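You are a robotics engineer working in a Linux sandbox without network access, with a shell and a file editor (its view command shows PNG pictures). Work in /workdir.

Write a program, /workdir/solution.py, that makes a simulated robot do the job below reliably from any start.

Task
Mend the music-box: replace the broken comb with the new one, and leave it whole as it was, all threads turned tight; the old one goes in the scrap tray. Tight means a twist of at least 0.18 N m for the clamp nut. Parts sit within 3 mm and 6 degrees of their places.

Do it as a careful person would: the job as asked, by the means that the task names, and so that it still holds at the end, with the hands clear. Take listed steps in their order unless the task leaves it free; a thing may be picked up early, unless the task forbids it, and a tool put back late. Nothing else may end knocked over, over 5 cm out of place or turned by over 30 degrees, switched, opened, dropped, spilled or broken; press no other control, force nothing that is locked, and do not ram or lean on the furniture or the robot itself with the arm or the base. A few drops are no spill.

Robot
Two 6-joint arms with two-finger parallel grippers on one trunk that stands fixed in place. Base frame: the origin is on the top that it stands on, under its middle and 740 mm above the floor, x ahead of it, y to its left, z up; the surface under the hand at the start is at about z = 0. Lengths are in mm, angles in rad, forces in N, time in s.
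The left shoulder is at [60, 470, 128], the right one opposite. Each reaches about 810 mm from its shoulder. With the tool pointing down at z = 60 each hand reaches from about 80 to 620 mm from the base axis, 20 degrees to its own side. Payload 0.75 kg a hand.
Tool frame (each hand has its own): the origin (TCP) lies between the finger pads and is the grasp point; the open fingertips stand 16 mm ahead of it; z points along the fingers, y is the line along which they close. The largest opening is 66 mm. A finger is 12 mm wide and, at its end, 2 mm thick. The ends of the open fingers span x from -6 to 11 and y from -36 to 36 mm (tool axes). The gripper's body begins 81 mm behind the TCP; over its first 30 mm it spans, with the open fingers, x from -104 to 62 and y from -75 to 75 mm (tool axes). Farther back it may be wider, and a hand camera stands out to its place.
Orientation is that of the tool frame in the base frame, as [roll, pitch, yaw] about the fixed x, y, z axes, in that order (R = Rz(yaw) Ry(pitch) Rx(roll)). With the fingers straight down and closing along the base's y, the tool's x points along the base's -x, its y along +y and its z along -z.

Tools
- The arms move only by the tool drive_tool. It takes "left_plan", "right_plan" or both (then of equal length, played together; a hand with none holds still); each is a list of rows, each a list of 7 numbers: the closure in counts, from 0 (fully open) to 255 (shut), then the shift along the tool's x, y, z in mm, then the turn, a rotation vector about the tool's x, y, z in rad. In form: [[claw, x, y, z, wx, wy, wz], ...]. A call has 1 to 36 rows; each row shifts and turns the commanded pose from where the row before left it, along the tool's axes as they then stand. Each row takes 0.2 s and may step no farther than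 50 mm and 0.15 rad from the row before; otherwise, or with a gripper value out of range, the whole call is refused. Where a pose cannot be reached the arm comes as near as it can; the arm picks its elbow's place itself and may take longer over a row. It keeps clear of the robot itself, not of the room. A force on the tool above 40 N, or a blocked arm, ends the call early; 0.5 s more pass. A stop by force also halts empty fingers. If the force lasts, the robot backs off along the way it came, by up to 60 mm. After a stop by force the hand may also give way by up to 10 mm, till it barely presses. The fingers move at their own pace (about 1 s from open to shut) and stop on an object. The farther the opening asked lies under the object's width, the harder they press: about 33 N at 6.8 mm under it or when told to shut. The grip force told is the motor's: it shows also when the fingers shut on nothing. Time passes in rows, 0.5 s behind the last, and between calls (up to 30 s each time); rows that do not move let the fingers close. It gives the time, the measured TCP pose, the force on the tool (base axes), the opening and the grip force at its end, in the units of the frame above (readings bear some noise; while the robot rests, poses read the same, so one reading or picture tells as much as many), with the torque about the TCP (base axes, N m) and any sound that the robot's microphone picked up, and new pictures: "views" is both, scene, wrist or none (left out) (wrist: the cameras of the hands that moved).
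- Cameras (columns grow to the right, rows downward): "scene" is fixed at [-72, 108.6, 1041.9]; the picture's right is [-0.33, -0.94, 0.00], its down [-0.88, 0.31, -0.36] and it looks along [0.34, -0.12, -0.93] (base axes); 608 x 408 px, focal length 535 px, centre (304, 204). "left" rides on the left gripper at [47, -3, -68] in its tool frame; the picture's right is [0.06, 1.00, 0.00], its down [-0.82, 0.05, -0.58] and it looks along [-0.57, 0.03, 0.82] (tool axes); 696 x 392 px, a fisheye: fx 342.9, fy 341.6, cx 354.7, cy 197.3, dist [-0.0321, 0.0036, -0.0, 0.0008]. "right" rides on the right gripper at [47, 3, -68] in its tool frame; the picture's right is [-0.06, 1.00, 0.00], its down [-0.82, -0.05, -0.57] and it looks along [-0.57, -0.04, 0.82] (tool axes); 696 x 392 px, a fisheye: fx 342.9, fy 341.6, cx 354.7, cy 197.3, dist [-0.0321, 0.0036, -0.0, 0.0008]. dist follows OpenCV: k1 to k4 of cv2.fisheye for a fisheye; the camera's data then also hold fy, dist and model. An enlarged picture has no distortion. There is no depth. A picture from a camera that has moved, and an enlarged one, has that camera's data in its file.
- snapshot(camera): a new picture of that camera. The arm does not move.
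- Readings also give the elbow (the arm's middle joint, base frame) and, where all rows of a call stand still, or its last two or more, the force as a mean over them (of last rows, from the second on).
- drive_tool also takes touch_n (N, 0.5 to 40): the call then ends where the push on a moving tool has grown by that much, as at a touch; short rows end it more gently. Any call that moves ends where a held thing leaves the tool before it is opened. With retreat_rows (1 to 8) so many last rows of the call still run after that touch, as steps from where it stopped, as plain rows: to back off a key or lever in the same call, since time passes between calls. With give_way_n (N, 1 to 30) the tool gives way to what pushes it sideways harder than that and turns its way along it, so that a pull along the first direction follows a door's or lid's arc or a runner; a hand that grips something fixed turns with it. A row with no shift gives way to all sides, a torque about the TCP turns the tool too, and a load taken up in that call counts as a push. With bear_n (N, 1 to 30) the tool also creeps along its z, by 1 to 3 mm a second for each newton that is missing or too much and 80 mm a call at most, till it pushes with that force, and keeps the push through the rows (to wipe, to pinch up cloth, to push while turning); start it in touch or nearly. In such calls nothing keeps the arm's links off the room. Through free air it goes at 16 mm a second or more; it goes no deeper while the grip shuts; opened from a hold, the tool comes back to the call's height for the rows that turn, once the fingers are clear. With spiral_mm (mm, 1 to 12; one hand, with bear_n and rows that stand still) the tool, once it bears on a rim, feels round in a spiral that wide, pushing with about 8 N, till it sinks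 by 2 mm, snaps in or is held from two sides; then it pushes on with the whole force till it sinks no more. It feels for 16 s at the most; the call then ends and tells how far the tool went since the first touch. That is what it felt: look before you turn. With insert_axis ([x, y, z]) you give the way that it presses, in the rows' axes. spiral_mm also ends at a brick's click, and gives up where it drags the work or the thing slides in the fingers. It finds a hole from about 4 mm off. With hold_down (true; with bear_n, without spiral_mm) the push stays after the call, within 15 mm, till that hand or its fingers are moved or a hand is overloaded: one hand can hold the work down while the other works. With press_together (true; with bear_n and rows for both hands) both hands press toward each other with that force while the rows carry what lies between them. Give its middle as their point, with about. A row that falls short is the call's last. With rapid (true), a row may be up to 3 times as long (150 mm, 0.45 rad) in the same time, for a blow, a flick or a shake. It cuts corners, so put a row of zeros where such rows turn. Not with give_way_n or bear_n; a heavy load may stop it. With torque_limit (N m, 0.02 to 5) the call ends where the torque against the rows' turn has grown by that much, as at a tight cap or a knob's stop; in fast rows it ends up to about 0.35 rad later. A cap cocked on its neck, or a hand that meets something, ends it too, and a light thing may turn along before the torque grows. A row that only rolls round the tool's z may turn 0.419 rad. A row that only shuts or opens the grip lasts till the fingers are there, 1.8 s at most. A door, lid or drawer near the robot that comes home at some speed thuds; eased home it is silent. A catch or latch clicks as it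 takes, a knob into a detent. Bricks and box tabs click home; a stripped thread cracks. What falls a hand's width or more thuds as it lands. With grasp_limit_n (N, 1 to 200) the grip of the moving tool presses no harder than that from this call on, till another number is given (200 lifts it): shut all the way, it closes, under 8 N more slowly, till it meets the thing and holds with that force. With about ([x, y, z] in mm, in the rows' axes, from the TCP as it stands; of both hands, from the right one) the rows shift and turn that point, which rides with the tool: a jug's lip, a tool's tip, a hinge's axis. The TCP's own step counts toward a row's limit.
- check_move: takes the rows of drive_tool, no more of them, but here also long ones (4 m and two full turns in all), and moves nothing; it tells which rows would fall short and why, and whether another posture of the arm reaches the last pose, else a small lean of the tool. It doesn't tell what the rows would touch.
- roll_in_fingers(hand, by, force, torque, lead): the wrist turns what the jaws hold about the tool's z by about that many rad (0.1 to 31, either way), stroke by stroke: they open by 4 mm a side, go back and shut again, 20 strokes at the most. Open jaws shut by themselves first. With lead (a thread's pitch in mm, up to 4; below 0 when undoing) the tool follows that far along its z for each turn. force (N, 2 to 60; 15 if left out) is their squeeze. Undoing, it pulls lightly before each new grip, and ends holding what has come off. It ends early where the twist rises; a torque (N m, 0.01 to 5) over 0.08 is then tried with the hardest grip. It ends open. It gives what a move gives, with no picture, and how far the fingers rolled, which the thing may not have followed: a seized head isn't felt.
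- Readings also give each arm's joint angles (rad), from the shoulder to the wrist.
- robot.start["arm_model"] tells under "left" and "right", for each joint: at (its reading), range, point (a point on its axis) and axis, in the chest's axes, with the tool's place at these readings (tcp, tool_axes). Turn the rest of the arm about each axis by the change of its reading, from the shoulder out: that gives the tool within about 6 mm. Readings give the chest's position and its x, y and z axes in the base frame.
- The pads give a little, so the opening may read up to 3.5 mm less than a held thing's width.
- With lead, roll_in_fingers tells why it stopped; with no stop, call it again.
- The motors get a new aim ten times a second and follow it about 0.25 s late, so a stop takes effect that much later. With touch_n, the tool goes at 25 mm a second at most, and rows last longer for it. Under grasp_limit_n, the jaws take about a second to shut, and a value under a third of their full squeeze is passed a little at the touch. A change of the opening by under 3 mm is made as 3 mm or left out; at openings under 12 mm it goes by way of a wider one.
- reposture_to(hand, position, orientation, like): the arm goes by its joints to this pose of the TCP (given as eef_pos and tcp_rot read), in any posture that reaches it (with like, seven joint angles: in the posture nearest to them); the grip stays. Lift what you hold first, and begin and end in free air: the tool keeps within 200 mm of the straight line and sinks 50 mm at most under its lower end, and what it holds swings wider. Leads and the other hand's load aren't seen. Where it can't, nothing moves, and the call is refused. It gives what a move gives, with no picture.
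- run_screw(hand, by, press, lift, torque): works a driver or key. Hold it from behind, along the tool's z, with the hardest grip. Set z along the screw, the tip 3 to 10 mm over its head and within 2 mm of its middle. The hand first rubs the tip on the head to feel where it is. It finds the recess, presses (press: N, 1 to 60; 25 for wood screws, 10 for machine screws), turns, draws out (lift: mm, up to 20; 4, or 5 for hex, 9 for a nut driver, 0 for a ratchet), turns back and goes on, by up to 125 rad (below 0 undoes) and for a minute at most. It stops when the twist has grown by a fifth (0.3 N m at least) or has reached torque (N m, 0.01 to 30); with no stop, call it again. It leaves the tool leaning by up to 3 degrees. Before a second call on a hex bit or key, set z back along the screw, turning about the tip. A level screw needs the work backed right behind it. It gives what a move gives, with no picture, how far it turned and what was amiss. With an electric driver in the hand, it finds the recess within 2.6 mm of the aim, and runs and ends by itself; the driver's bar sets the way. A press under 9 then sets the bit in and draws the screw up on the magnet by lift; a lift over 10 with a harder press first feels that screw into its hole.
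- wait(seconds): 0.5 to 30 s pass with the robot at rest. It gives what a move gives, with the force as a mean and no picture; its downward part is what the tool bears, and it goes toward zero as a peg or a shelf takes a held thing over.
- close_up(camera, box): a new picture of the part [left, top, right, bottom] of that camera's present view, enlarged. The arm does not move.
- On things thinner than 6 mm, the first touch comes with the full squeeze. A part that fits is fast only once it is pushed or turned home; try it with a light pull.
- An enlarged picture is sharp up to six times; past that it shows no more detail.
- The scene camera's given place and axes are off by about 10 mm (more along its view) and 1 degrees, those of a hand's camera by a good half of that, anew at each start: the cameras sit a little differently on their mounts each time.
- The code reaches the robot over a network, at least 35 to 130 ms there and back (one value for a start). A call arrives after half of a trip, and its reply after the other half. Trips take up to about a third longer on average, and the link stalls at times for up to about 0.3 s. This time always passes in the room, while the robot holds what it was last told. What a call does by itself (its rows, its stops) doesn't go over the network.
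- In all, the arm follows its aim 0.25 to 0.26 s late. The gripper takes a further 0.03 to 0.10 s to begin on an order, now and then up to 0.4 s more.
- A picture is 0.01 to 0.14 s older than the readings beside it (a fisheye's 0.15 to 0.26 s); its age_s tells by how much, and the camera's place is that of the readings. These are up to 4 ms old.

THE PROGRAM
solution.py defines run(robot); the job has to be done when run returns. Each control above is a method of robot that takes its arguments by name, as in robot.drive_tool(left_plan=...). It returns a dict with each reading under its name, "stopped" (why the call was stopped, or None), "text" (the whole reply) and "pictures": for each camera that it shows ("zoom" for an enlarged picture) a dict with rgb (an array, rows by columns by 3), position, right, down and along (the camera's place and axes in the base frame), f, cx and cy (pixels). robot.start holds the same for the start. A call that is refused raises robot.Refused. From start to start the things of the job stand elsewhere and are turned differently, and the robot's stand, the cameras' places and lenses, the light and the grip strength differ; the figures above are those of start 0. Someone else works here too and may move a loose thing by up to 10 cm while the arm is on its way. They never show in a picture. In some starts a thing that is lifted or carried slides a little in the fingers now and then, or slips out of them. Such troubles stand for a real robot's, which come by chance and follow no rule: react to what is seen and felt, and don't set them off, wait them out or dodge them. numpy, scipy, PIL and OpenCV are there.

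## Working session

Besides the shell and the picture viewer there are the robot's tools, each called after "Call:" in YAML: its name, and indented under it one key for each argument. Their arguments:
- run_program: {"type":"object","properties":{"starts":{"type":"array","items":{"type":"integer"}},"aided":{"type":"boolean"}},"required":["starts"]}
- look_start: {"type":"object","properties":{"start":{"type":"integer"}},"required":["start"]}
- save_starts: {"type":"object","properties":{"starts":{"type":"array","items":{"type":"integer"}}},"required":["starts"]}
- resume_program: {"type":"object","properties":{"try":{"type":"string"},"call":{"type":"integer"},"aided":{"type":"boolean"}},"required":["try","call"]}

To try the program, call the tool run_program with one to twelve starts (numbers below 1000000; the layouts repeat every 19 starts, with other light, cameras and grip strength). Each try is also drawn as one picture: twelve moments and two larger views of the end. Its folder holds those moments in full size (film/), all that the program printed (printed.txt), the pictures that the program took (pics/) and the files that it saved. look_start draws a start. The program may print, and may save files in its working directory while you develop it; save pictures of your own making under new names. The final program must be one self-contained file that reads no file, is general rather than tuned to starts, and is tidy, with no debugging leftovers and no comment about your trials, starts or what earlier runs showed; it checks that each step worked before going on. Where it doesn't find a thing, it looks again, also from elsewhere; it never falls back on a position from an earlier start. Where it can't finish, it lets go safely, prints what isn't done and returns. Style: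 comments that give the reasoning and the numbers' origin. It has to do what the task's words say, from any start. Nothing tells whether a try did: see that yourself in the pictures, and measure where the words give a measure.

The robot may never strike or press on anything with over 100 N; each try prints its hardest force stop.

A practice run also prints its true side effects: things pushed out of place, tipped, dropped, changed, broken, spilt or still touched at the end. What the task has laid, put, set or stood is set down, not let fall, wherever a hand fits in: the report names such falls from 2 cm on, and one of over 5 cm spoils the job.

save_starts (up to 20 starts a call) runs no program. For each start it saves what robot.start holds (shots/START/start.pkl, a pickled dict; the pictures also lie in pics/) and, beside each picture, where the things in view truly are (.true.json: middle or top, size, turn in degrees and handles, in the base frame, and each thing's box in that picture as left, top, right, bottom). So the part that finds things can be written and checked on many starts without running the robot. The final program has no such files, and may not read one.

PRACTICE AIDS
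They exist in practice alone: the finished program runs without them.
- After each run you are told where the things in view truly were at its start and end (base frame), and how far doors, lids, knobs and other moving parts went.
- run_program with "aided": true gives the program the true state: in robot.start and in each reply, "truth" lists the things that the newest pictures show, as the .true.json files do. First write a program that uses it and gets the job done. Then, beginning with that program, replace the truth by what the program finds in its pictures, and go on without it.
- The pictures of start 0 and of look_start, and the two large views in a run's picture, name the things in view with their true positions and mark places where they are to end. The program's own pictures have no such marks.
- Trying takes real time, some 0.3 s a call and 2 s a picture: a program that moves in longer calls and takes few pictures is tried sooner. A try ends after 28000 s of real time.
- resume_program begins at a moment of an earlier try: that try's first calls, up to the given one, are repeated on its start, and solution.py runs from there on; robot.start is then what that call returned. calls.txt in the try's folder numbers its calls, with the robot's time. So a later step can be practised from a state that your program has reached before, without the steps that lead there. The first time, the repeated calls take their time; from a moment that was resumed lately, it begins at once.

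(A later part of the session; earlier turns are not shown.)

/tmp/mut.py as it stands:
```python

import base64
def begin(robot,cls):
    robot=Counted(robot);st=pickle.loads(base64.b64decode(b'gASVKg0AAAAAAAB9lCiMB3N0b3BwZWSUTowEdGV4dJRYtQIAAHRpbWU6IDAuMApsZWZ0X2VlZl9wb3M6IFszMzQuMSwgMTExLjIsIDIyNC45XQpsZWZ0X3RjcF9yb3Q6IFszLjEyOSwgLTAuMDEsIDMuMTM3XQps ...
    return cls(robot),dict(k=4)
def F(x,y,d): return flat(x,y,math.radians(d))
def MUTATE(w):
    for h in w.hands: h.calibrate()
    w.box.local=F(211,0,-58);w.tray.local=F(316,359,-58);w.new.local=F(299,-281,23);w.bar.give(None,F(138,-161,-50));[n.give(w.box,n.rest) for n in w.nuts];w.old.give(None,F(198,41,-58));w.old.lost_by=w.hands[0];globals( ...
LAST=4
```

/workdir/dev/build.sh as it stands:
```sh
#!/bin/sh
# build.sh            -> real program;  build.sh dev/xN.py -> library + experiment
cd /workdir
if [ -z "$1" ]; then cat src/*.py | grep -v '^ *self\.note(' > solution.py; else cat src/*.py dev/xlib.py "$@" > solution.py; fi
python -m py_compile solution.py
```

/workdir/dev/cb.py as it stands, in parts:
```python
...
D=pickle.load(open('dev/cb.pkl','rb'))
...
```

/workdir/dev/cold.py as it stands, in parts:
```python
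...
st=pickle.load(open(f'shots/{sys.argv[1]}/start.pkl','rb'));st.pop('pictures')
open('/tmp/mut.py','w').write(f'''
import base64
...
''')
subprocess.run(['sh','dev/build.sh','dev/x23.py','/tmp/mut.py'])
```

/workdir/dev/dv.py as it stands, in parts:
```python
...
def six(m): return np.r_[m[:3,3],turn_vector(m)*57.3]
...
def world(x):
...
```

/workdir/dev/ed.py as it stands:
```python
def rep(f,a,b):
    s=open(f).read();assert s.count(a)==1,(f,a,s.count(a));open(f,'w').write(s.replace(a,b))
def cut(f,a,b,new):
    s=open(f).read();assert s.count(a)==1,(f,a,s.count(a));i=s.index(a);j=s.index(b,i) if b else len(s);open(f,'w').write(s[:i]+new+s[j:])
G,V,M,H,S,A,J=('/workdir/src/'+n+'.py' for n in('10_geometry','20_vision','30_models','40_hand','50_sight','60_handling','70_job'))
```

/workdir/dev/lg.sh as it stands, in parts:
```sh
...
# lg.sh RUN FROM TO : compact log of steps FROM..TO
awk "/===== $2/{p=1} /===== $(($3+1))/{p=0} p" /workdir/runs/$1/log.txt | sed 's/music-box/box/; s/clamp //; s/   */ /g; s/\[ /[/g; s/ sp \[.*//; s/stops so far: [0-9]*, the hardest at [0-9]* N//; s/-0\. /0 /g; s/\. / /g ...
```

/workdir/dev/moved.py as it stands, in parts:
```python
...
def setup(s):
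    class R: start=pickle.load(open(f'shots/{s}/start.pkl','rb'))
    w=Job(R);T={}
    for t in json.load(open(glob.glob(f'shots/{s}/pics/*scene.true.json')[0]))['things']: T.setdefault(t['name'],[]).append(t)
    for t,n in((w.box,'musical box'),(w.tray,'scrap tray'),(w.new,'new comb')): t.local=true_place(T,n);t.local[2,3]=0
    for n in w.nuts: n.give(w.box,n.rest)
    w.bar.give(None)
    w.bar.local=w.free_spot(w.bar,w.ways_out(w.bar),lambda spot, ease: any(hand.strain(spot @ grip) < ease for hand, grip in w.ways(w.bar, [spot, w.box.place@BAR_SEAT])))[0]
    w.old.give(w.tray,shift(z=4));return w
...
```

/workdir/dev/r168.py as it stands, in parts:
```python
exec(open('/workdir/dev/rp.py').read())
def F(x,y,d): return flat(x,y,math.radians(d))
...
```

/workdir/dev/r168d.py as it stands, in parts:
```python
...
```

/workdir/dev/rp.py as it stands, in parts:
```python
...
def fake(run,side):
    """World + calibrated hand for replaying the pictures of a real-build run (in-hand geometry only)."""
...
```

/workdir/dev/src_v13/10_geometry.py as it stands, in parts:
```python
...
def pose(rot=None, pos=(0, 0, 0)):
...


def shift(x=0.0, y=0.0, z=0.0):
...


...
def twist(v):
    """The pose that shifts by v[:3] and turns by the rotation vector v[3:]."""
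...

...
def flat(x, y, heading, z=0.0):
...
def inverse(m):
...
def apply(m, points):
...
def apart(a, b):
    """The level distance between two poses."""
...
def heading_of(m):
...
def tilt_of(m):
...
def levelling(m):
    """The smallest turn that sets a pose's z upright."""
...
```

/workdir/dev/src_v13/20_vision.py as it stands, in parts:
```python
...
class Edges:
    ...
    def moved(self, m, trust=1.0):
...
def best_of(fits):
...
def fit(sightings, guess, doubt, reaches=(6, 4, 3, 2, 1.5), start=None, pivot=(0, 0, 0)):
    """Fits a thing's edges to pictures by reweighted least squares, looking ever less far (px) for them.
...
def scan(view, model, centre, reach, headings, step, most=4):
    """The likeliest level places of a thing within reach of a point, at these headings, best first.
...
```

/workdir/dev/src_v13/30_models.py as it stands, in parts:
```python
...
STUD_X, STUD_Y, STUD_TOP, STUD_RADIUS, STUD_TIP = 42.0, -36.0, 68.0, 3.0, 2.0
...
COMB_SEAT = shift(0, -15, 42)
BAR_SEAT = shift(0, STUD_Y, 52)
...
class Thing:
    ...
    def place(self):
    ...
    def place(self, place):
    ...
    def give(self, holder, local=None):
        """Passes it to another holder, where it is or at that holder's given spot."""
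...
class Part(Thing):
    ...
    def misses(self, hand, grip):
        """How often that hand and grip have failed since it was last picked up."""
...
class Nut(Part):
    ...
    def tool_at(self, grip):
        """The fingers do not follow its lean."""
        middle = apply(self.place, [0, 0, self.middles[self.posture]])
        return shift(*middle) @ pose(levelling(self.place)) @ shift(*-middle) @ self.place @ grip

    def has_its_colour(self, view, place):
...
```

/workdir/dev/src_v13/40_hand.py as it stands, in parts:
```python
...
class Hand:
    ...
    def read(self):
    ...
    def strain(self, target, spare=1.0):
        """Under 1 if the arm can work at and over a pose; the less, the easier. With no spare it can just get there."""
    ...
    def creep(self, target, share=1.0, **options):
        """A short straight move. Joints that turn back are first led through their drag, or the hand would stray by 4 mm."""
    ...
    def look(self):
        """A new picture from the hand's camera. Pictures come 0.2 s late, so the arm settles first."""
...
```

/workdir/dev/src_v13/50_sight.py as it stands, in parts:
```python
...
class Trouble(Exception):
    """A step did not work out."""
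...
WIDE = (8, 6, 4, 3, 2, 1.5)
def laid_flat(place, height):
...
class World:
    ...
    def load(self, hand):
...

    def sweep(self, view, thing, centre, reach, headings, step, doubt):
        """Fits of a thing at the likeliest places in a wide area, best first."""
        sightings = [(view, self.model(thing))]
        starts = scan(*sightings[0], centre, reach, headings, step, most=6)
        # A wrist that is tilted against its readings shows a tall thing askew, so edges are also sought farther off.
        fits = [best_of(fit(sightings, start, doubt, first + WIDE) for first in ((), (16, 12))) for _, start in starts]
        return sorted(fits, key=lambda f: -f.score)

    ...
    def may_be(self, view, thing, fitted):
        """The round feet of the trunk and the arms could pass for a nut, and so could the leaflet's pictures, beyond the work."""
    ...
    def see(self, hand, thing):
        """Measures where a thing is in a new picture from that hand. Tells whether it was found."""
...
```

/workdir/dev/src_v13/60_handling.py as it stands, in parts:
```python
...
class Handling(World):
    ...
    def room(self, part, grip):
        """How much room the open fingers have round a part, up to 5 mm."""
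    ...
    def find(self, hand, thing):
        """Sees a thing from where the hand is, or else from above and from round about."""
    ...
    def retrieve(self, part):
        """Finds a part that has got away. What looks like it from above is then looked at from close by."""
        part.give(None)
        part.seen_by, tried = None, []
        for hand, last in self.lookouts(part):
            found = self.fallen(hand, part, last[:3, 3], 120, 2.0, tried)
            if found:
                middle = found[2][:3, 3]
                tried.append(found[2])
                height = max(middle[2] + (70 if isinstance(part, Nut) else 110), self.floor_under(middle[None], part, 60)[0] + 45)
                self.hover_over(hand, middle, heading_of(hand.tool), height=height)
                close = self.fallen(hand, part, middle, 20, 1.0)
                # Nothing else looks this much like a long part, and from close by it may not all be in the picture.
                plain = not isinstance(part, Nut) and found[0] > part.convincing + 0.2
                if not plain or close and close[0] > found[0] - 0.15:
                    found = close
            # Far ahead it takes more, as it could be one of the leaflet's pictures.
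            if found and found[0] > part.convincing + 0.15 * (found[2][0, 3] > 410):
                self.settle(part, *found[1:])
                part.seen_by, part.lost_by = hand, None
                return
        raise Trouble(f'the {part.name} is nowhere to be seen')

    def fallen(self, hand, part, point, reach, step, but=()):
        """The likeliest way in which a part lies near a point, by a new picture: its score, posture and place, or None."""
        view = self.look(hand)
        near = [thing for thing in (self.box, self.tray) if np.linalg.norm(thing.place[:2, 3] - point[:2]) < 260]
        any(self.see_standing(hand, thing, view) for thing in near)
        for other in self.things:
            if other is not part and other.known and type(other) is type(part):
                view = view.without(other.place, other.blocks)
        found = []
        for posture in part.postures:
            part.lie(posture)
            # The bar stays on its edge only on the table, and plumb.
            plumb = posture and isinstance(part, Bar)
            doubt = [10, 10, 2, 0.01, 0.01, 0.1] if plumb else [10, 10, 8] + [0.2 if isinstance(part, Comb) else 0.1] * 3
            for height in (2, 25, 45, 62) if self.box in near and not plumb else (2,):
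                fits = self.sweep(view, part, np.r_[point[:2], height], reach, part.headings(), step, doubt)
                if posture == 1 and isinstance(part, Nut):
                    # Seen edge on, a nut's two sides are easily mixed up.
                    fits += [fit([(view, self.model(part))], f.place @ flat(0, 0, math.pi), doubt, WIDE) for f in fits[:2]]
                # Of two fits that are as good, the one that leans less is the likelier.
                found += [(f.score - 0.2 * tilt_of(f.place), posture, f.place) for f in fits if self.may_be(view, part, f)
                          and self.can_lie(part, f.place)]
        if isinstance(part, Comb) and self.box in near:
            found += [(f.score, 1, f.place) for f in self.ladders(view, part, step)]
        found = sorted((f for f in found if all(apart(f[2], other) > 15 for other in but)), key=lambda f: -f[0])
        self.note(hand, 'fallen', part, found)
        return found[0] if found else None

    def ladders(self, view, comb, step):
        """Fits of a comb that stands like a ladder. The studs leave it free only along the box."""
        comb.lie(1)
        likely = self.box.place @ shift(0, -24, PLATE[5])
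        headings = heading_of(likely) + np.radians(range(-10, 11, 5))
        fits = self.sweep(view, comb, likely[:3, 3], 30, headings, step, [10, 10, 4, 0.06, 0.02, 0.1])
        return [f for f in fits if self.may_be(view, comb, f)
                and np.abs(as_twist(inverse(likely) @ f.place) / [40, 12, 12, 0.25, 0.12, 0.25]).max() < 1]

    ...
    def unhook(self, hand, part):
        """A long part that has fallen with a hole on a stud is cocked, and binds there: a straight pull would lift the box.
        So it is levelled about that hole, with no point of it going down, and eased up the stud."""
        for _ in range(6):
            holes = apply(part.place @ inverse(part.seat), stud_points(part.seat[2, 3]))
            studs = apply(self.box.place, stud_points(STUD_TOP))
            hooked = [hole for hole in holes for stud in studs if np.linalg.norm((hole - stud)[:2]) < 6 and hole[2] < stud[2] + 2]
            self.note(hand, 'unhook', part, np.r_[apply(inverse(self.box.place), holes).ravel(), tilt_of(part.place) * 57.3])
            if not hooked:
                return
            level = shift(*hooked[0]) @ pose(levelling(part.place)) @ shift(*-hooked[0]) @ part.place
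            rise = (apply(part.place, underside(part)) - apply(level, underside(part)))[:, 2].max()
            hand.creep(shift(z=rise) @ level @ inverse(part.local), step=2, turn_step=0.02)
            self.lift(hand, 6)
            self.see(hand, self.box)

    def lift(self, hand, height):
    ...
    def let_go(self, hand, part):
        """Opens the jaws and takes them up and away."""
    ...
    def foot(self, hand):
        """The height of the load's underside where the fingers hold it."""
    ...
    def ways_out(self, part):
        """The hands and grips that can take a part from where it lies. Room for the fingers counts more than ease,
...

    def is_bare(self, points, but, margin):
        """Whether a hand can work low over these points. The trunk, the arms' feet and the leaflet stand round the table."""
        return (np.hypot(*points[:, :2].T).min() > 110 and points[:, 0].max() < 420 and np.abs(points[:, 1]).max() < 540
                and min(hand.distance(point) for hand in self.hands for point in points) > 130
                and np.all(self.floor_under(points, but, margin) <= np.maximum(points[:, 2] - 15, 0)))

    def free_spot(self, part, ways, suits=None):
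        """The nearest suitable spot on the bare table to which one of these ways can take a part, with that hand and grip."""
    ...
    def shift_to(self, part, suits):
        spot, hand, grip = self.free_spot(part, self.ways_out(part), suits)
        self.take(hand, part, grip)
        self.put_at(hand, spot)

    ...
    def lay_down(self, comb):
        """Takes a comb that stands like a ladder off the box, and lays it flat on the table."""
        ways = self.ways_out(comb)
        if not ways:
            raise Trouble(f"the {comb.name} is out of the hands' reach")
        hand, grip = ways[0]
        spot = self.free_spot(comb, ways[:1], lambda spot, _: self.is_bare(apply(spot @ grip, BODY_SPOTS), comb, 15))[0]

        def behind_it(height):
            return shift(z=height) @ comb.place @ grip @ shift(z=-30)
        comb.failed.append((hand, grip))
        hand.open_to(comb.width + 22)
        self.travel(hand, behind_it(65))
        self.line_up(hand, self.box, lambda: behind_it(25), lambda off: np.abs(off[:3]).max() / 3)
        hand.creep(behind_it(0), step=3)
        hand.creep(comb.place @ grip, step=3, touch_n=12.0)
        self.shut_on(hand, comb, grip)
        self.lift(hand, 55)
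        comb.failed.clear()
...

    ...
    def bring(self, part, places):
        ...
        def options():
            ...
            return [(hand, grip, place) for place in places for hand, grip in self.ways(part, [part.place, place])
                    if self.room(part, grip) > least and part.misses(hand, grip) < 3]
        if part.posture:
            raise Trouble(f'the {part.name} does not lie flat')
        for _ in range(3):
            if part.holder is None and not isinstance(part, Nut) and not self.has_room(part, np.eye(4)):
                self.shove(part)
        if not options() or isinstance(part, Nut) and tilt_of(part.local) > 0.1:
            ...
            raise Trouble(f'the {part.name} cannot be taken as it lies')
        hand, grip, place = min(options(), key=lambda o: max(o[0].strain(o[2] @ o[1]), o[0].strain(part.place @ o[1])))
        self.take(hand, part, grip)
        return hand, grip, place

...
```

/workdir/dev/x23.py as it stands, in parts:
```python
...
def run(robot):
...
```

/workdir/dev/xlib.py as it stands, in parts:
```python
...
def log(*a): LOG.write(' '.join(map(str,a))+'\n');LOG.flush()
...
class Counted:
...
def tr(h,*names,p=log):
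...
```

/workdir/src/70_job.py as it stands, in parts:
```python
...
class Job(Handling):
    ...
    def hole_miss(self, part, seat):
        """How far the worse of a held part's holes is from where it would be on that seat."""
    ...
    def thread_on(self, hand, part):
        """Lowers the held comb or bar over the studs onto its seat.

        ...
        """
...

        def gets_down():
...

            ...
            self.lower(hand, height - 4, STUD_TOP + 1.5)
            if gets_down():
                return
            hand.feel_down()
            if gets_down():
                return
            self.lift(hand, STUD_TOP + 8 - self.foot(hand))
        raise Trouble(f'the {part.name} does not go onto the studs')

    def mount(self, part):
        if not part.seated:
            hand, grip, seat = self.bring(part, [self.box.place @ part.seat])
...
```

View /tmp/m0.png

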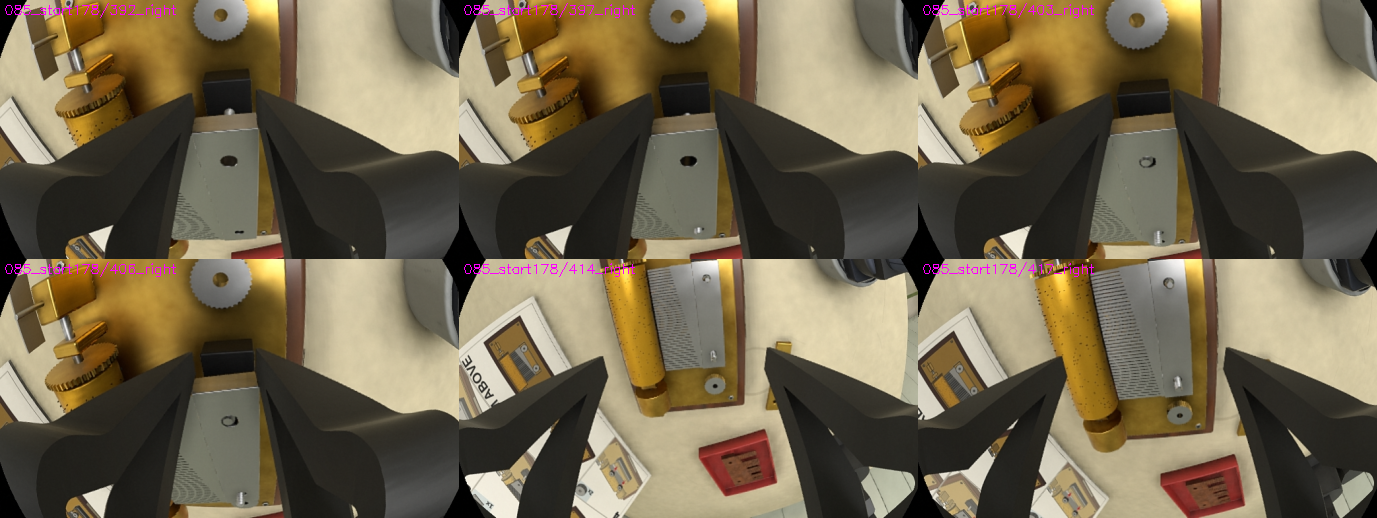

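```bash
cd /workdir
python - <<'E'
exec(open('dev/ed.py').read())
rep(S,'''    def sweep(self, view, thing, centre, reach, headings, step, doubt):
        """Fits of a thing at the likeliest places in a wide area, best first."""
        sightings = [(view, self.model(thing))]
        starts = scan(*sightings[0], centre, reach, headings, step, most=6)
        # A wrist that is tilted against its readings shows a tall thing askew, so edges are also sought farther off.
        fits = [best_of(fit(sightings, start, doubt, first + WIDE) for first in ((), (16, 12))) for _, start in starts]
''','''    def sweep(self, view, thing, centre, reach, headings, step, doubt, lean=0.0):
        """Fits of a thing at the likeliest places in a wide area, best first. lean is about its long axis."""
        model, tipped = self.model(thing), twist([0, 0, 0, lean, 0, 0])
        starts = scan(view, lambda eye: model(apply(inverse(tipped), eye)).moved(tipped), centre, reach, headings, step, most=6)
        # A wrist that is tilted against its readings shows a tall thing askew, so edges are also sought farther off.
        fits = [best_of(fit([(view, model)], start @ tipped, doubt, first + WIDE) for first in ((), (16, 12)))
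                for _, start in starts]
''')
rep(A,'''                tried.append(found[2])
''','''                tried.append(found)
''')
rep(A,'''        """The likeliest way in which a part lies near a point, by a new picture: its score, posture and place, or None."""
''','''        """The likeliest way in which a part lies near a point, by a new picture: its score, posture and place, or None.
        Where an earlier finding has come to nothing, only a clearly better one counts."""
''')
rep(A,'''            found += [(f.score, 1, f.place) for f in self.ladders(view, part, step)]
        found = sorted((f for f in found if all(apart(f[2], other) > 15 for other in but)), key=lambda f: -f[0])
''','''            found += [(f.score - 0.2 * tilt_of(f.place), 0, f.place) for f in self.in_trough(view, part, step)]
            found += [(f.score, 1, f.place) for f in self.ladders(view, part, step)]
        found = [f for f in found if all(apart(f[2], place) > 15 or f[0] > score + 0.1 for score, _, place in but)]
        found.sort(key=lambda f: -f[0])
''')
rep(A,'''    def ladders(self, view, comb, step):
''','''    def in_trough(self, view, comb, step):
        """Fits of a comb with its back on the plate before the bed. Its teeth then rest on the cylinder, 36 degrees steep."""
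        likely = self.box.place @ shift(0, 14, 44)
        headings = heading_of(likely) + np.radians(range(-10, 11, 5))
        fits = self.sweep(view, comb, likely[:3, 3], 90, headings, step, [10, 10, 6, 0.1, 0.05, 0.1], lean=0.63)
        return [f for f in fits if self.may_be(view, comb, f) and abs((inverse(likely) @ f.place)[1, 3]) < 12]

    def ladders(self, view, comb, step):
''')
rep(A,'''        spot, hand, grip = self.free_spot(part, self.ways_out(part), suits)
''','''        spot, hand, grip = self.free_spot(part, self.ways_off(part), suits)
''')
rep(A,'''    def is_bare(self, points, but, margin):
''','''    def ways_off(self, part):
        """A part that no grip serves may have been seen wrongly. So it is looked for anew, and a better sighting is asked for."""
        ways = self.ways_out(part)
        if not ways:
            part.lost_by, part.convincing = part.seen_by, min(part.convincing + 0.05, 0.65)
            raise Trouble(f"the {part.name} is out of the hands' reach")
        return ways

    def is_bare(self, points, but, margin):
''')
rep(A,'''        ways = self.ways_out(comb)
        if not ways:
            raise Trouble(f"the {comb.name} is out of the hands' reach")
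        hand, grip = ways[0]
        spot = self.free_spot(comb, ways[:1], lambda''','''        hand, grip = self.ways_off(comb)[0]
        spot = self.free_spot(comb, [(hand, grip)], lambda''')
rep(A,'''        hand, grip, place = min(options(), key=lambda o: max(o[0].strain(o[2] @ o[1]), o[0].strain(part.place @ o[1])))
''','''        hand, grip, place = min(options(), key=lambda option: cost(*option))
''')
rep(A,'''                    if self.room(part, grip) > least and part.misses(hand, grip) < 3]
''','''                    if self.room(part, grip) > least and part.misses(hand, grip) < 3]

        def cost(hand, grip, place):
            """With little room, a fingertip may come down on what is beside the part."""
            return max(hand.strain(place @ grip), hand.strain(part.place @ grip)) - self.room(part, grip) / 10
''')
rep(A,'''            level = shift(*hooked[0]) @ pose(levelling(part.place)) @ shift(*-hooked[0]) @ part.place
            rise''','''            level = levelled(part.place, hooked[0])
            rise''')
rep(M,'''        middle = apply(self.place, [0, 0, self.middles[self.posture]])
        return shift(*middle) @ pose(levelling(self.place)) @ shift(*-middle) @ self.place @ grip
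''','''        return levelled(self.place, apply(self.place, [0, 0, self.middles[self.posture]])) @ grip
''')
rep(J,'''            if gets_down():
                return
            self.lift(hand, STUD_TOP + 8 - self.foot(hand))
''','''            if gets_down():
                return
            if self.foot(hand) < STUD_TOP - 4 and self.hole_miss(part, part.seat) < 7:
                # It has cocked itself on the studs, and binds till it is levelled.
                hand.creep(levelled(part.place, part.place[:3, 3]) @ inverse(part.local), step=2, turn_step=0.02)
                if gets_down():
                    return
                self.unhook(hand, part)
            self.lift(hand, STUD_TOP + 8 - self.foot(hand))
''')
E
grep -n -A6 'def levelling' src/10_geometry.py; sed -n 1,22p src/10_geometry.py
```

```text
84:def levelling(m):
85-    """The smallest turn that sets a pose's z upright."""
86-    axis = np.cross(m[:3, 2], [0, 0, 1])
87-    return turn(unit(axis) * tilt_of(m))
88-
89-
90-def downward(pos, heading):
"""Mends the music-box: nuts and clamp bar off, broken comb into the scrap tray, new comb on, bar back, nuts tight.

The arms' readings are too far off for this work, so each move is made by sight: the things' edges are fitted in the
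pictures of the hand that is about to act, and the last millimetre is found by feel. Each step is checked, and after a
mishap the parts are looked for and the step is taken up again.
"""

import copy
import functools
import itertools
import math

import cv2
import numpy as np
from scipy.spatial.transform import Rotation


# ---------------------------------------------------------------- geometry
# Poses are 4 x 4 matrices, lengths mm, angles rad.

def pose(rot=None, pos=(0, 0, 0)):
    m = np.eye(4)
```

```bash
cd /workdir && python - <<'E'
exec(open('dev/ed.py').read())
rep(G,'''def downward(pos, heading):''','''def levelled(m, point):
    """The same pose set level, by a turn about a point."""
    return shift(*point) @ pose(levelling(m)) @ shift(*-point) @ m


def downward(pos, heading):''')
E
python dev/r168d.py 2>&1 | awk '!s[$1]++' | cut -c1-170
cat > dev/ch.py <<'E'
exec(open('dev/moved.py').read().split("if __name__")[0])
for s in range(19):
    w=setup(s);out=[]
    def pick(part,places):
        opts=[(h,g,p) for p in places for h,g in w.ways(part,[part.place,p])]
        if not opts: return
        st=lambda o:max(o[0].strain(o[2]@o[1]),o[0].strain(part.place@o[1]))
        a=min(opts,key=st);b=min(opts,key=lambda o:st(o)-w.room(part,o[1])/10)
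        rooms={round(w.room(part,o[1]),1) for o in opts}
        if a is not b or rooms!={5.0}: out.append((part.name,a is b,rooms))
    w.old.give(w.box,COMB_SEAT);pick(w.old,[w.tray.place@flat(0,0,t,4)@shift(0,5) for t in(0,math.pi)]);w.old.give(w.tray,shift(z=4))
    pick(w.new,[w.box.place@COMB_SEAT]);w.new.give(w.box,COMB_SEAT);pick(w.bar,[w.box.place@BAR_SEAT]);w.bar.give(w.box,BAR_SEAT)
    for n in w.nuts: pick(n,[w.box.place@n.seat])
    print(s,out,end=' ')
E
python dev/ch.py | sed 's/np.float64//g'
```

```text
True
308 O aim [-79.  56. 206.] | 0.73 p0 [-41.  14.  45.] h-0 t35 | 0.43 p0 [-45.  21.  47.] h-1 t10 | 0.31 p0 [-14.  13.  41.] h-1 t34
311 C aim [-87.  -2. 148.] | 0.73 p0 [-41.  14.  45.] h-0 t36 | 0.73 p0 [-41.  14.  46.] h-0 t36 | 0.40 p0 [-101.  -14.   27.] h90 t1
314 O aim [-133.   92.  194.] | 0.65 p0 [-43.  16.  49.] h-1 t36 | 0.38 p0 [-14.  12.  42.] h-1 t35
318 O aim [-17.  21. 200.] | 0.68 p0 [-41.  15.  45.] h-0 t35 | 0.67 p0 [-41.  15.  46.] h-0 t35 | 0.43 p0 [-37.  15.  23.] h-1 t3
321 C aim [-33.  13. 136.] | 0.69 p0 [-41.  15.  46.] h-0 t36 | 0.41 p0 [-50.  21.  63.] h179 t28 | 0.40 p0 [-38.  16.  48.] h-2 t33
324 O aim [-110.   -3.  193.] | 0.73 p0 [-42.  15.  47.] h-0 t36 | 0.73 p0 [-42.  15.  47.] h-0 t36 | 0.46 p0 [-121.    3.   58.] h-89 t10
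327 C aim [-125.   -2.  179.] | 0.73 p0 [-42.  14.  47.] h-0 t36 | 0.73 p0 [-42.  14.  47.] h-0 t36 | 0.42 p0 [-122.    1.   43.] h-92 t10
333 O aim [154.  -6. 198.] | 0.67 p0 [-42.  14.  44.] h0 t35 | 0.67 p0 [-41.  14.  45.] h0 t35 | 0.41 p0 [-93.  14.  24.] h-83 t4
336 C aim [129.  -4. 177.] | 0.67 p0 [-41.  14.  44.] h-0 t36 | 0.67 p0 [-41.  14.  44.] h-0 t36 | 0.46 p0 [126.  -2.  64.] h91 t6
0 [] 1 [] 2 [] 3 [] 4 [] 5 [] 6 [] 7 [] 8 [] 9 [] 10 [] 11 [] 12 [] 13 [] 14 [] 15 [] 16 [] 17 [] 18 [] 
```

```bash
cd /workdir && cp /tmp/cb_res.pkl /tmp/cb_res_old.pkl 2>/dev/null; timeout 560 python dev/cb.py 2>&1 | tail -4 | cut -c1-200
```

```text
068/2 100 new C 1.0 t0 |      --     | 
over 141 best right 103 right [0.36 0.71 0.8 ] wrong [0.54 0.6  0.91]
close 88 best right 70 right [0.37 0.74 0.81] wrong [0.58 0.62 0.89]
282 s
```

```bash
cd /workdir && cat > /tmp/c.py <<'E'
exec(open('dev/cb.py').read().split("if __name__")[0])
res=pickle.load(open('/tmp/cb_res.pkl','rb'))
n=0
for key,seen,close,ok,bad,s in res:
    w=world(D[key])
    for tag,L in(('ok',ok),('bad',bad)):
        if L and L[0][1]==0 and D[key]['k'] in(2,3):
            l=inverse(w.box.place)@L[0][2]
            if abs(l[1,3]-14)<14 and l[2,1]>0.3 and abs(l[0,3])<130 and L[0][0]>.44: print(tag,s[:110])
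E
python /tmp/c.py
```

```text
bad 068/2  99 new O 1.0 t0 |      --     | 0.50 p0 t22 dz+45 [-56. 242.  40.]
```

```bash
cd /workdir && python - <<'E'
exec(open('dev/rp.py').read())
for t in json.load(open(glob.glob('shots/178/pics/*scene.true.json')[0]))['things']: print(t['name'],t.get('centre'),t.get('yaw'))
T={}
for t in json.load(open(glob.glob('shots/178/pics/*scene.true.json')[0]))['things']: T.setdefault(t['name'],t)
M=[fake('085_start178',s)[1].mount.tolist() for s in('left','right')]
import base64,subprocess
st=pickle.load(open('shots/178/start.pkl','rb'));st.pop('pictures')
b,t=T['musical box'],T['scrap tray']
open('/tmp/mut.py','w').write(f'''
import base64
def begin(robot,cls):
    robot=Counted(robot);st=pickle.loads(base64.b64decode({base64.b64encode(pickle.dumps(st))!r}));st.update(robot.start);robot.start=st
    return cls(robot),dict(k=5)
def F(x,y,d): return flat(x,y,math.radians(d))
def MUTATE(w):
    for h,m in zip(w.hands,{M}): h.mount=np.array(m);h.calibrated=True
    h=w.right;h.claw=255
    w.box.local=F({b['centre'][0]},{b['centre'][1]},{b['yaw']});w.tray.local=F({t['centre'][0]},{t['centre'][1]},{t['yaw']})
    w.old.give(w.tray,shift(z=4));w.bar.give(None,F(170,165,-110));[n.give(w.box,n.rest) for n in w.nuts]
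    c=w.new;c.give(h,inverse(c.grips[1]));c.as_gripped=c.local
    w.box.local=laid_flat(c.place@inverse(COMB_SEAT),0);w.box.seen_by=h;h.anchored_at=shift(100)@h.read
    for k in range(2): log(w.see(h,w.box))
    tr(h,'comb','box')
    log('foot',w.foot(h),'miss',w.hole_miss(c,c.seat),'comb',six(inverse(w.box.place)@c.place))
    first=dict(n=0)
    hold,feel,lower=w.hold_over_studs,h.feel_down,w.lower
    def skip(*a):
        w.hold_over_studs=hold
    def nofeel():
        h.feel_down=feel;log('NOW');creep=h.creep
        def cr(*a,**k):
            h.creep=creep;w.lower=lower;r=creep(*a,**k);w.see(h,w.box);log('levelled',six(inverse(w.box.place)@c.place));return r
        h.creep=cr
    w.hold_over_studs,h.feel_down,w.lower=skip,nofeel,lambda *a:None
    w.thread_on(h,c);log('foot',w.foot(h),'comb',six(inverse(w.box.place)@c.place))
    c.give(w.box,c.seat);w.let_go(h,c);w.find(h,c)
LAST=5
''')
subprocess.run(['sh','dev/build.sh','dev/x23.py','/tmp/mut.py'])
E
```

```text
musical box [241.0, 16.0, 40.0] -115.0
new comb [289.0, -271.0, 5.0] -109.0
clamp bar [208.0, 32.0, 56.0] -115.0
clamp nut [226.0, 70.0, 67.0] -115.0
clamp nut [191.0, -6.0, 67.0] -115.0
broken comb [228.0, 23.0, 47.0] -115.0
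scrap tray inside None -96.0
leaflet [532.0, 56.0, 133.0] -99.0
scrap tray [280.0, 338.0, 13.0] -96.0
```

Call:
resume_program:
  try: "085_start178"
  call: 357
  aided: true

```text
start 178: the program ran to its end; ended at 595 s after 36 calls; force stops 1, the hardest at 40 N; side effects: none; picture: runs/088_start178/film.png
truly, at the start (base frame, mm): musical box middle [241.0, 16.0, 40.0], turned -115.0 degrees; new comb middle [289.0, -271.0, 5.0], turned -109.0 degrees; clamp bar middle [208.0, 32.0, 56.0], turned -115.0 degrees; clamp nut middle [226.0, 70.0, 67.0], turned -115.0 degrees; clamp nut middle [191.0, -6.0, 67.0], turned -115.0 degrees; broken comb middle [228.0, 23.0, 47.0], turned -115.0 degrees; scrap tray inside top [280.0, 338.0, 4.0], turned -96.0 degrees; leaflet middle [532.0, 56.0, 133.0], turned -99.0 degrees; scrap tray middle [280.0, 338.0, 13.0], turned -96.0 degrees
truly, at the end (base frame, mm): musical box middle [240.0, -1.0, 40.0], turned -112.0 degrees; new comb middle [226.0, 4.0, 47.0], turned -112.0 degrees; clamp bar middle [158.0, 157.0, 4.0], turned -115.0 degrees; clamp nut middle [242.0, 100.0, 33.0], turned -9.0 degrees; clamp nut middle [164.0, -66.0, 33.0], turned -157.0 degrees; broken comb middle [279.0, 346.0, 9.0], turned 84.0 degrees; scrap tray inside top [280.0, 338.0, 4.0], turned -96.0 degrees; scrap tray middle [280.0, 338.0, 13.0], turned -96.0 degrees; leaflet middle [532.0, 56.0, 133.0], turned -99.0 degrees
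[5@36] CRASH Trouble('the new comb has slipped out of the right hand')
```

```bash
cd /workdir; sed 's/music-box/box/; s/clamp //; s/   */ /g; s/\[ /[/g; s/ sp \[.*//; s/stops so far: [0-9]*, the hardest at [0-9]* N//; s/-0\. /0 /g; s/\. / /g' runs/088_start178/log.txt | grep -vE '^CHECK|^ \[[0-9]+ [a-z_]+\] *$' | cut -c1-200 | head -50
```

```text
 #0 t=553 held r new comb 0.51 n=52 [1.4 -0.9 0.4 -4.3 -2.8 0.7] gap 24.6
 #0 t=553 see r box 0.71 n=97 d [-3.4 1.3 2.8 -2 -0.2 -1.3] tcp [63.2 -36.3 74.8]
True
 #1 t=554 held r new comb 0.49 n=51 [1.4 -0.9 0.3 -4.3 -2.8 0.7] gap 24.6
 #1 t=554 see r box 0.74 n=104 d [-0.1 0.3 0.1 -0.3 0 0 ] tcp [63.2 -36 74.8]
True
 truth [('musical box', [241.0, 16.0, 40.0], -115.0, 0), ('new comb', [227.0, 23.0, 59.0], -115.0, 7), ('broken comb', [279.0, 346.0, 9.0], 84.0, 0)]
 holes new comb [-1.21 1.48 17.68 -1.22 0.44 16.38] F [0.8 0.1 -1 ] T [-0.03 0.08 0.01] z 74.8
foot 58.02153236228836 miss 1.9130753864232282 comb [-0.93 -14.08 60.37 3.69 0.86 -0.74]
 #2 t=556 held r new comb 0.50 n=51 [1.4 -1 0.3 -4.4 -2.8 0.7] gap 24.6
 #2 t=556 see r box 0.77 n=108 d [0 0.2 0.1 -0.1 0 0 ] tcp [63.2 -35.8 74.8]
 holes new comb [-1.19 1.62 17.67 -1.21 0.56 16.41] F [0.7 1.4 -1.4] T [-0.05 0.13 0.06] z 74.8
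NOW
 #3 t=557 held r new comb 0.51 n=52 [1.4 -1 0.3 -4.4 -2.8 0.6] gap 24.6
 #3 t=557 see r box 0.78 n=114 d [0 0.1 0 -0.1 0 0 ] tcp [63.2 -35.7 74.9]
 holes new comb [-1.16 1.75 17.7 -1.18 0.65 16.45] F [0.6 1.5 -1 ] T [-0.07 0.14 0.04] z 74.9
 holes new comb [-1.16 1.75 17.7 -1.18 0.65 16.45] F [0.6 1.5 -1 ] T [-0.07 0.14 0.04] z 74.9
 #4 t=561 held r new comb 0.51 n=54 [1.5 -0.9 0.3 -4 -2.9 0.9] gap 24.6
 #4 t=561 see r box 0.71 n=107 d [-1.2 -1.3 0.3 -0.2 0 -0.5] tcp [63 -35.3 75.2]
levelled [-0.63 -13.88 57.72 -0.52 -0.45 -1.32]
 [12 drive_tool] stopped in row 9 (right hand): TOUCH; CP now lies on the row's line, as far along as the tool got
 [13 drive_tool] stopped in row 9 (right hand): TOUCH; CP now lies on the row's line, as far along as the tool got
 [14 drive_tool] stopped in row 7 (right hand): TOUCH; CP now lies on the row's line, as far along as the tool got
 #5 t=569 held r new comb 0.58 n=57 [1.4 -0.9 0.3 -4.1 -2.6 0.9] gap 24.6
 #5 t=569 see r box 0.75 n=103 d [-0.1 -0.6 -0.3 0 0.2 -0.2] tcp [63 -35.5 71.1]
 holes new comb [-1.13 2.35 12.69 -1.16 0.16 12.44] F [-0.9 -4.5 -0.8] T [0.35 -0.03 -0.02] z 71.1
 unhook new comb [-43.13 -33.65 54.69 40.84 -35.84 54.44 0.29] F [-0.9 -4.5 -0.8] T [0.35 -0.03 -0.02] z 71.1
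 #6 t=574 held r new comb 0.58 n=55 [1.4 -0.8 0.2 -3.9 -2 1 ] gap 24.6
 #6 t=574 see r box 0.76 n=102 d [0 0 0.2 0.1 0 0 ] tcp [63 -35.6 71.4]
 unhook new comb [-43.15 -33.91 54.99 40.83 -35.9 54.6 0.27] F [0.6 1.7 -15.4] T [0.35 -0.02 -0.04] z 71.4
 #7 t=580 held r new comb 0.56 n=52 [1 -0.7 0.3 -4 -0.9 1.4] gap 24.6
 #7 t=580 see r box 0.45 n=54 d [-1.9 -3.3 0.8 -0.4 -0.4 -1 ] tcp [63.2 -34.3 73.5]
 unhook new comb [-40.56 -31.59 55.92 43.44 -31.6 55.9 0.58] F [0.2 -5.2 -20.7] T [0.38 0.03 0.15] z 72.7
 #8 t=584 held r new comb 0.61 n=56 [0.9 -0.8 0.1 -4.3 -0.5 1.4] gap 24.6
 #8 t=584 see r box 0.37 n=40 d [-1.8 -2.9 1.3 -0.5 -0.9 -0.9] tcp [63.4 -32.8 75.7]
 unhook new comb [-40.38 -30.63 57.51 43.62 -30.64 57.44 0.23] F [1.9 -0.1 -23.3] T [0.35 -0.11 0.2 ] z 74.4
 #9 t=588 held r new comb 0.59 n=55 [0.9 -0.8 0.2 -4.3 -1.1 1.7] gap 24.6
 #9 t=588 see r box 0.35 n=39 d [-1.2 -1.6 0.4 -0.4 -0.3 -0.8] tcp [64.4 -30.8 78.3]
 unhook new comb [-39.77 -30.21 59.47 44.22 -29.99 60.71 0.91] F [2.2 3.4 -26.3] T [0.38 -0.17 0.19] z 77.9
 #10 t=592 held r new comb 0.62 n=57 [1 -0.8 0 -4.6 -1.1 1.8] gap 24.6
 #10 t=592 see r box 0.22 n=29 d [-0.4 0.5 -2.2 0.2 -0.7 0.2] tcp [65.4 -27.8 85.1]
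 [36 drive_tool] stopped in row 4 (right hand): the force on the tool passed its limit at 40 N (the readings are from after the stop); CP is now the measured one
!!!! CRASH Trouble('the new comb has slipped out of the right hand')
Traceback (most recent call last):
 File "solution.py", line 2389, in run
 if 'MUTATE' in globals(): MUTATE(w)
 ~~~~~~^^^
 File "solution.py", line 2428, in MUTATE
 w.thread_on(h,c);log('foot',w.foot(h),'comb',six(inverse(w.box.place)@c.place))
 ~~~~~~~~~~~^^^^^
```

```bash
cd /workdir && python - <<'E'
exec(open('dev/ed.py').read())
rep(J,'''                # It has cocked itself on the studs, and binds till it is levelled.
                hand.creep(levelled(part.place, part.place[:3, 3]) @ inverse(part.local), step=2, turn_step=0.02)
                if gets_down():
                    return
                self.unhook(hand, part)
''','''                # It has cocked itself on the studs and binds, and a pull would lift the box. Levelled, it goes a bit
                # farther, and it slides down the rest of the studs when the jaws open.
                hand.creep(levelled(part.place, part.place[:3, 3]) @ inverse(part.local), step=2, turn_step=0.02)
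                if gets_down() or part.place[2, 3] < STUD_TOP - 8:
                    return
''')
E
sh dev/build.sh dev/x23.py /tmp/mut.py
```

```text
(no output)
```

Call:
resume_program:
  try: "085_start178"
  call: 357
  aided: true

```text
start 178: the program ran to its end; ended at 577 s after 23 calls; force stops 0; side effects: none; picture: runs/089_start178/film.png
truly, at the start (base frame, mm): musical box middle [241.0, 16.0, 40.0], turned -115.0 degrees; new comb middle [289.0, -271.0, 5.0], turned -109.0 degrees; clamp bar middle [208.0, 32.0, 56.0], turned -115.0 degrees; clamp nut middle [226.0, 70.0, 67.0], turned -115.0 degrees; clamp nut middle [191.0, -6.0, 67.0], turned -115.0 degrees; broken comb middle [228.0, 23.0, 47.0], turned -115.0 degrees; scrap tray inside top [280.0, 338.0, 4.0], turned -96.0 degrees; leaflet middle [532.0, 56.0, 133.0], turned -99.0 degrees; scrap tray middle [280.0, 338.0, 13.0], turned -96.0 degrees
truly, at the end (base frame, mm): musical box middle [242.0, 15.0, 40.0], turned -115.0 degrees; new comb middle [227.0, 21.0, 47.0], turned -115.0 degrees; clamp bar middle [158.0, 157.0, 4.0], turned -115.0 degrees; clamp nut middle [248.0, 118.0, 33.0], turned -13.0 degrees; clamp nut middle [168.0, -57.0, 33.0], turned -161.0 degrees; broken comb middle [279.0, 346.0, 9.0], turned 84.0 degrees; scrap tray inside top [280.0, 338.0, 4.0], turned -96.0 degrees; scrap tray middle [280.0, 338.0, 13.0], turned -96.0 degrees; leaflet middle [532.0, 56.0, 133.0], turned -99.0 degrees
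[5@23] CRASH PicklingError("Can't pickle <class '<run_path>.Hand'>: import of module '<run_path>' failed")
   ^^^ BUG
```

```bash
cd /workdir
python dev/cold.py 168 4 9 'w.box.local=F(211,0,-58);w.tray.local=F(316,359,-58);w.new.local=F(299,-281,23);w.bar.give(None,F(138,-161,-57));[n.give(w.box,n.rest) for n in w.nuts];w.old.give(None,F(190,60,-58));w.old.lost_by=w.hands[0]'
```

```text
(no output)
```

Call:
resume_program:
  try: "085_start168"
  call: 269

```text
start 168: the program ran to its end; ended at 1481 s after 708 calls; force stops 2, the hardest at 40 N; side effects: none; picture: runs/090_start168/film.png
truly, at the start (base frame, mm): musical box middle [210.0, 0.0, 40.0], turned -58.0 degrees; new comb middle [299.0, -281.0, 5.0], turned 23.0 degrees; clamp bar middle [180.0, -19.0, 56.0], turned -58.0 degrees; clamp nut middle [158.0, 17.0, 67.0], turned -58.0 degrees; clamp nut middle [202.0, -55.0, 67.0], turned -58.0 degrees; broken comb middle [198.0, -8.0, 47.0], turned -58.0 degrees; scrap tray inside top [316.0, 359.0, 4.0], turned -58.0 degrees; leaflet middle [585.0, 105.0, 133.0], turned -85.0 degrees; scrap tray middle [316.0, 359.0, 13.0], turned -58.0 degrees
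truly, at the end (base frame, mm): musical box middle [211.0, 0.0, 40.0], turned -58.0 degrees; new comb middle [197.0, -8.0, 47.0], turned -58.0 degrees; clamp bar middle [180.0, -20.0, 56.0], turned -58.0 degrees; clamp nut middle [158.0, 17.0, 67.0], turned 105.0 degrees; clamp nut middle [202.0, -55.0, 67.0], turned -163.0 degrees; broken comb middle [324.0, 354.0, 9.0], turned -58.0 degrees; scrap tray inside top [316.0, 359.0, 4.0], turned -58.0 degrees; scrap tray middle [316.0, 359.0, 13.0], turned -58.0 degrees
[4@41] Trouble: the broken comb does not show between the fingers.
[4@82] Trouble: the jaws shut to 26.7 mm on the broken comb.
[5@294] Trouble: the new comb does not go onto the studs.
[8@529] Trouble: the left nut is not where it was.
[8@705] DONE
```

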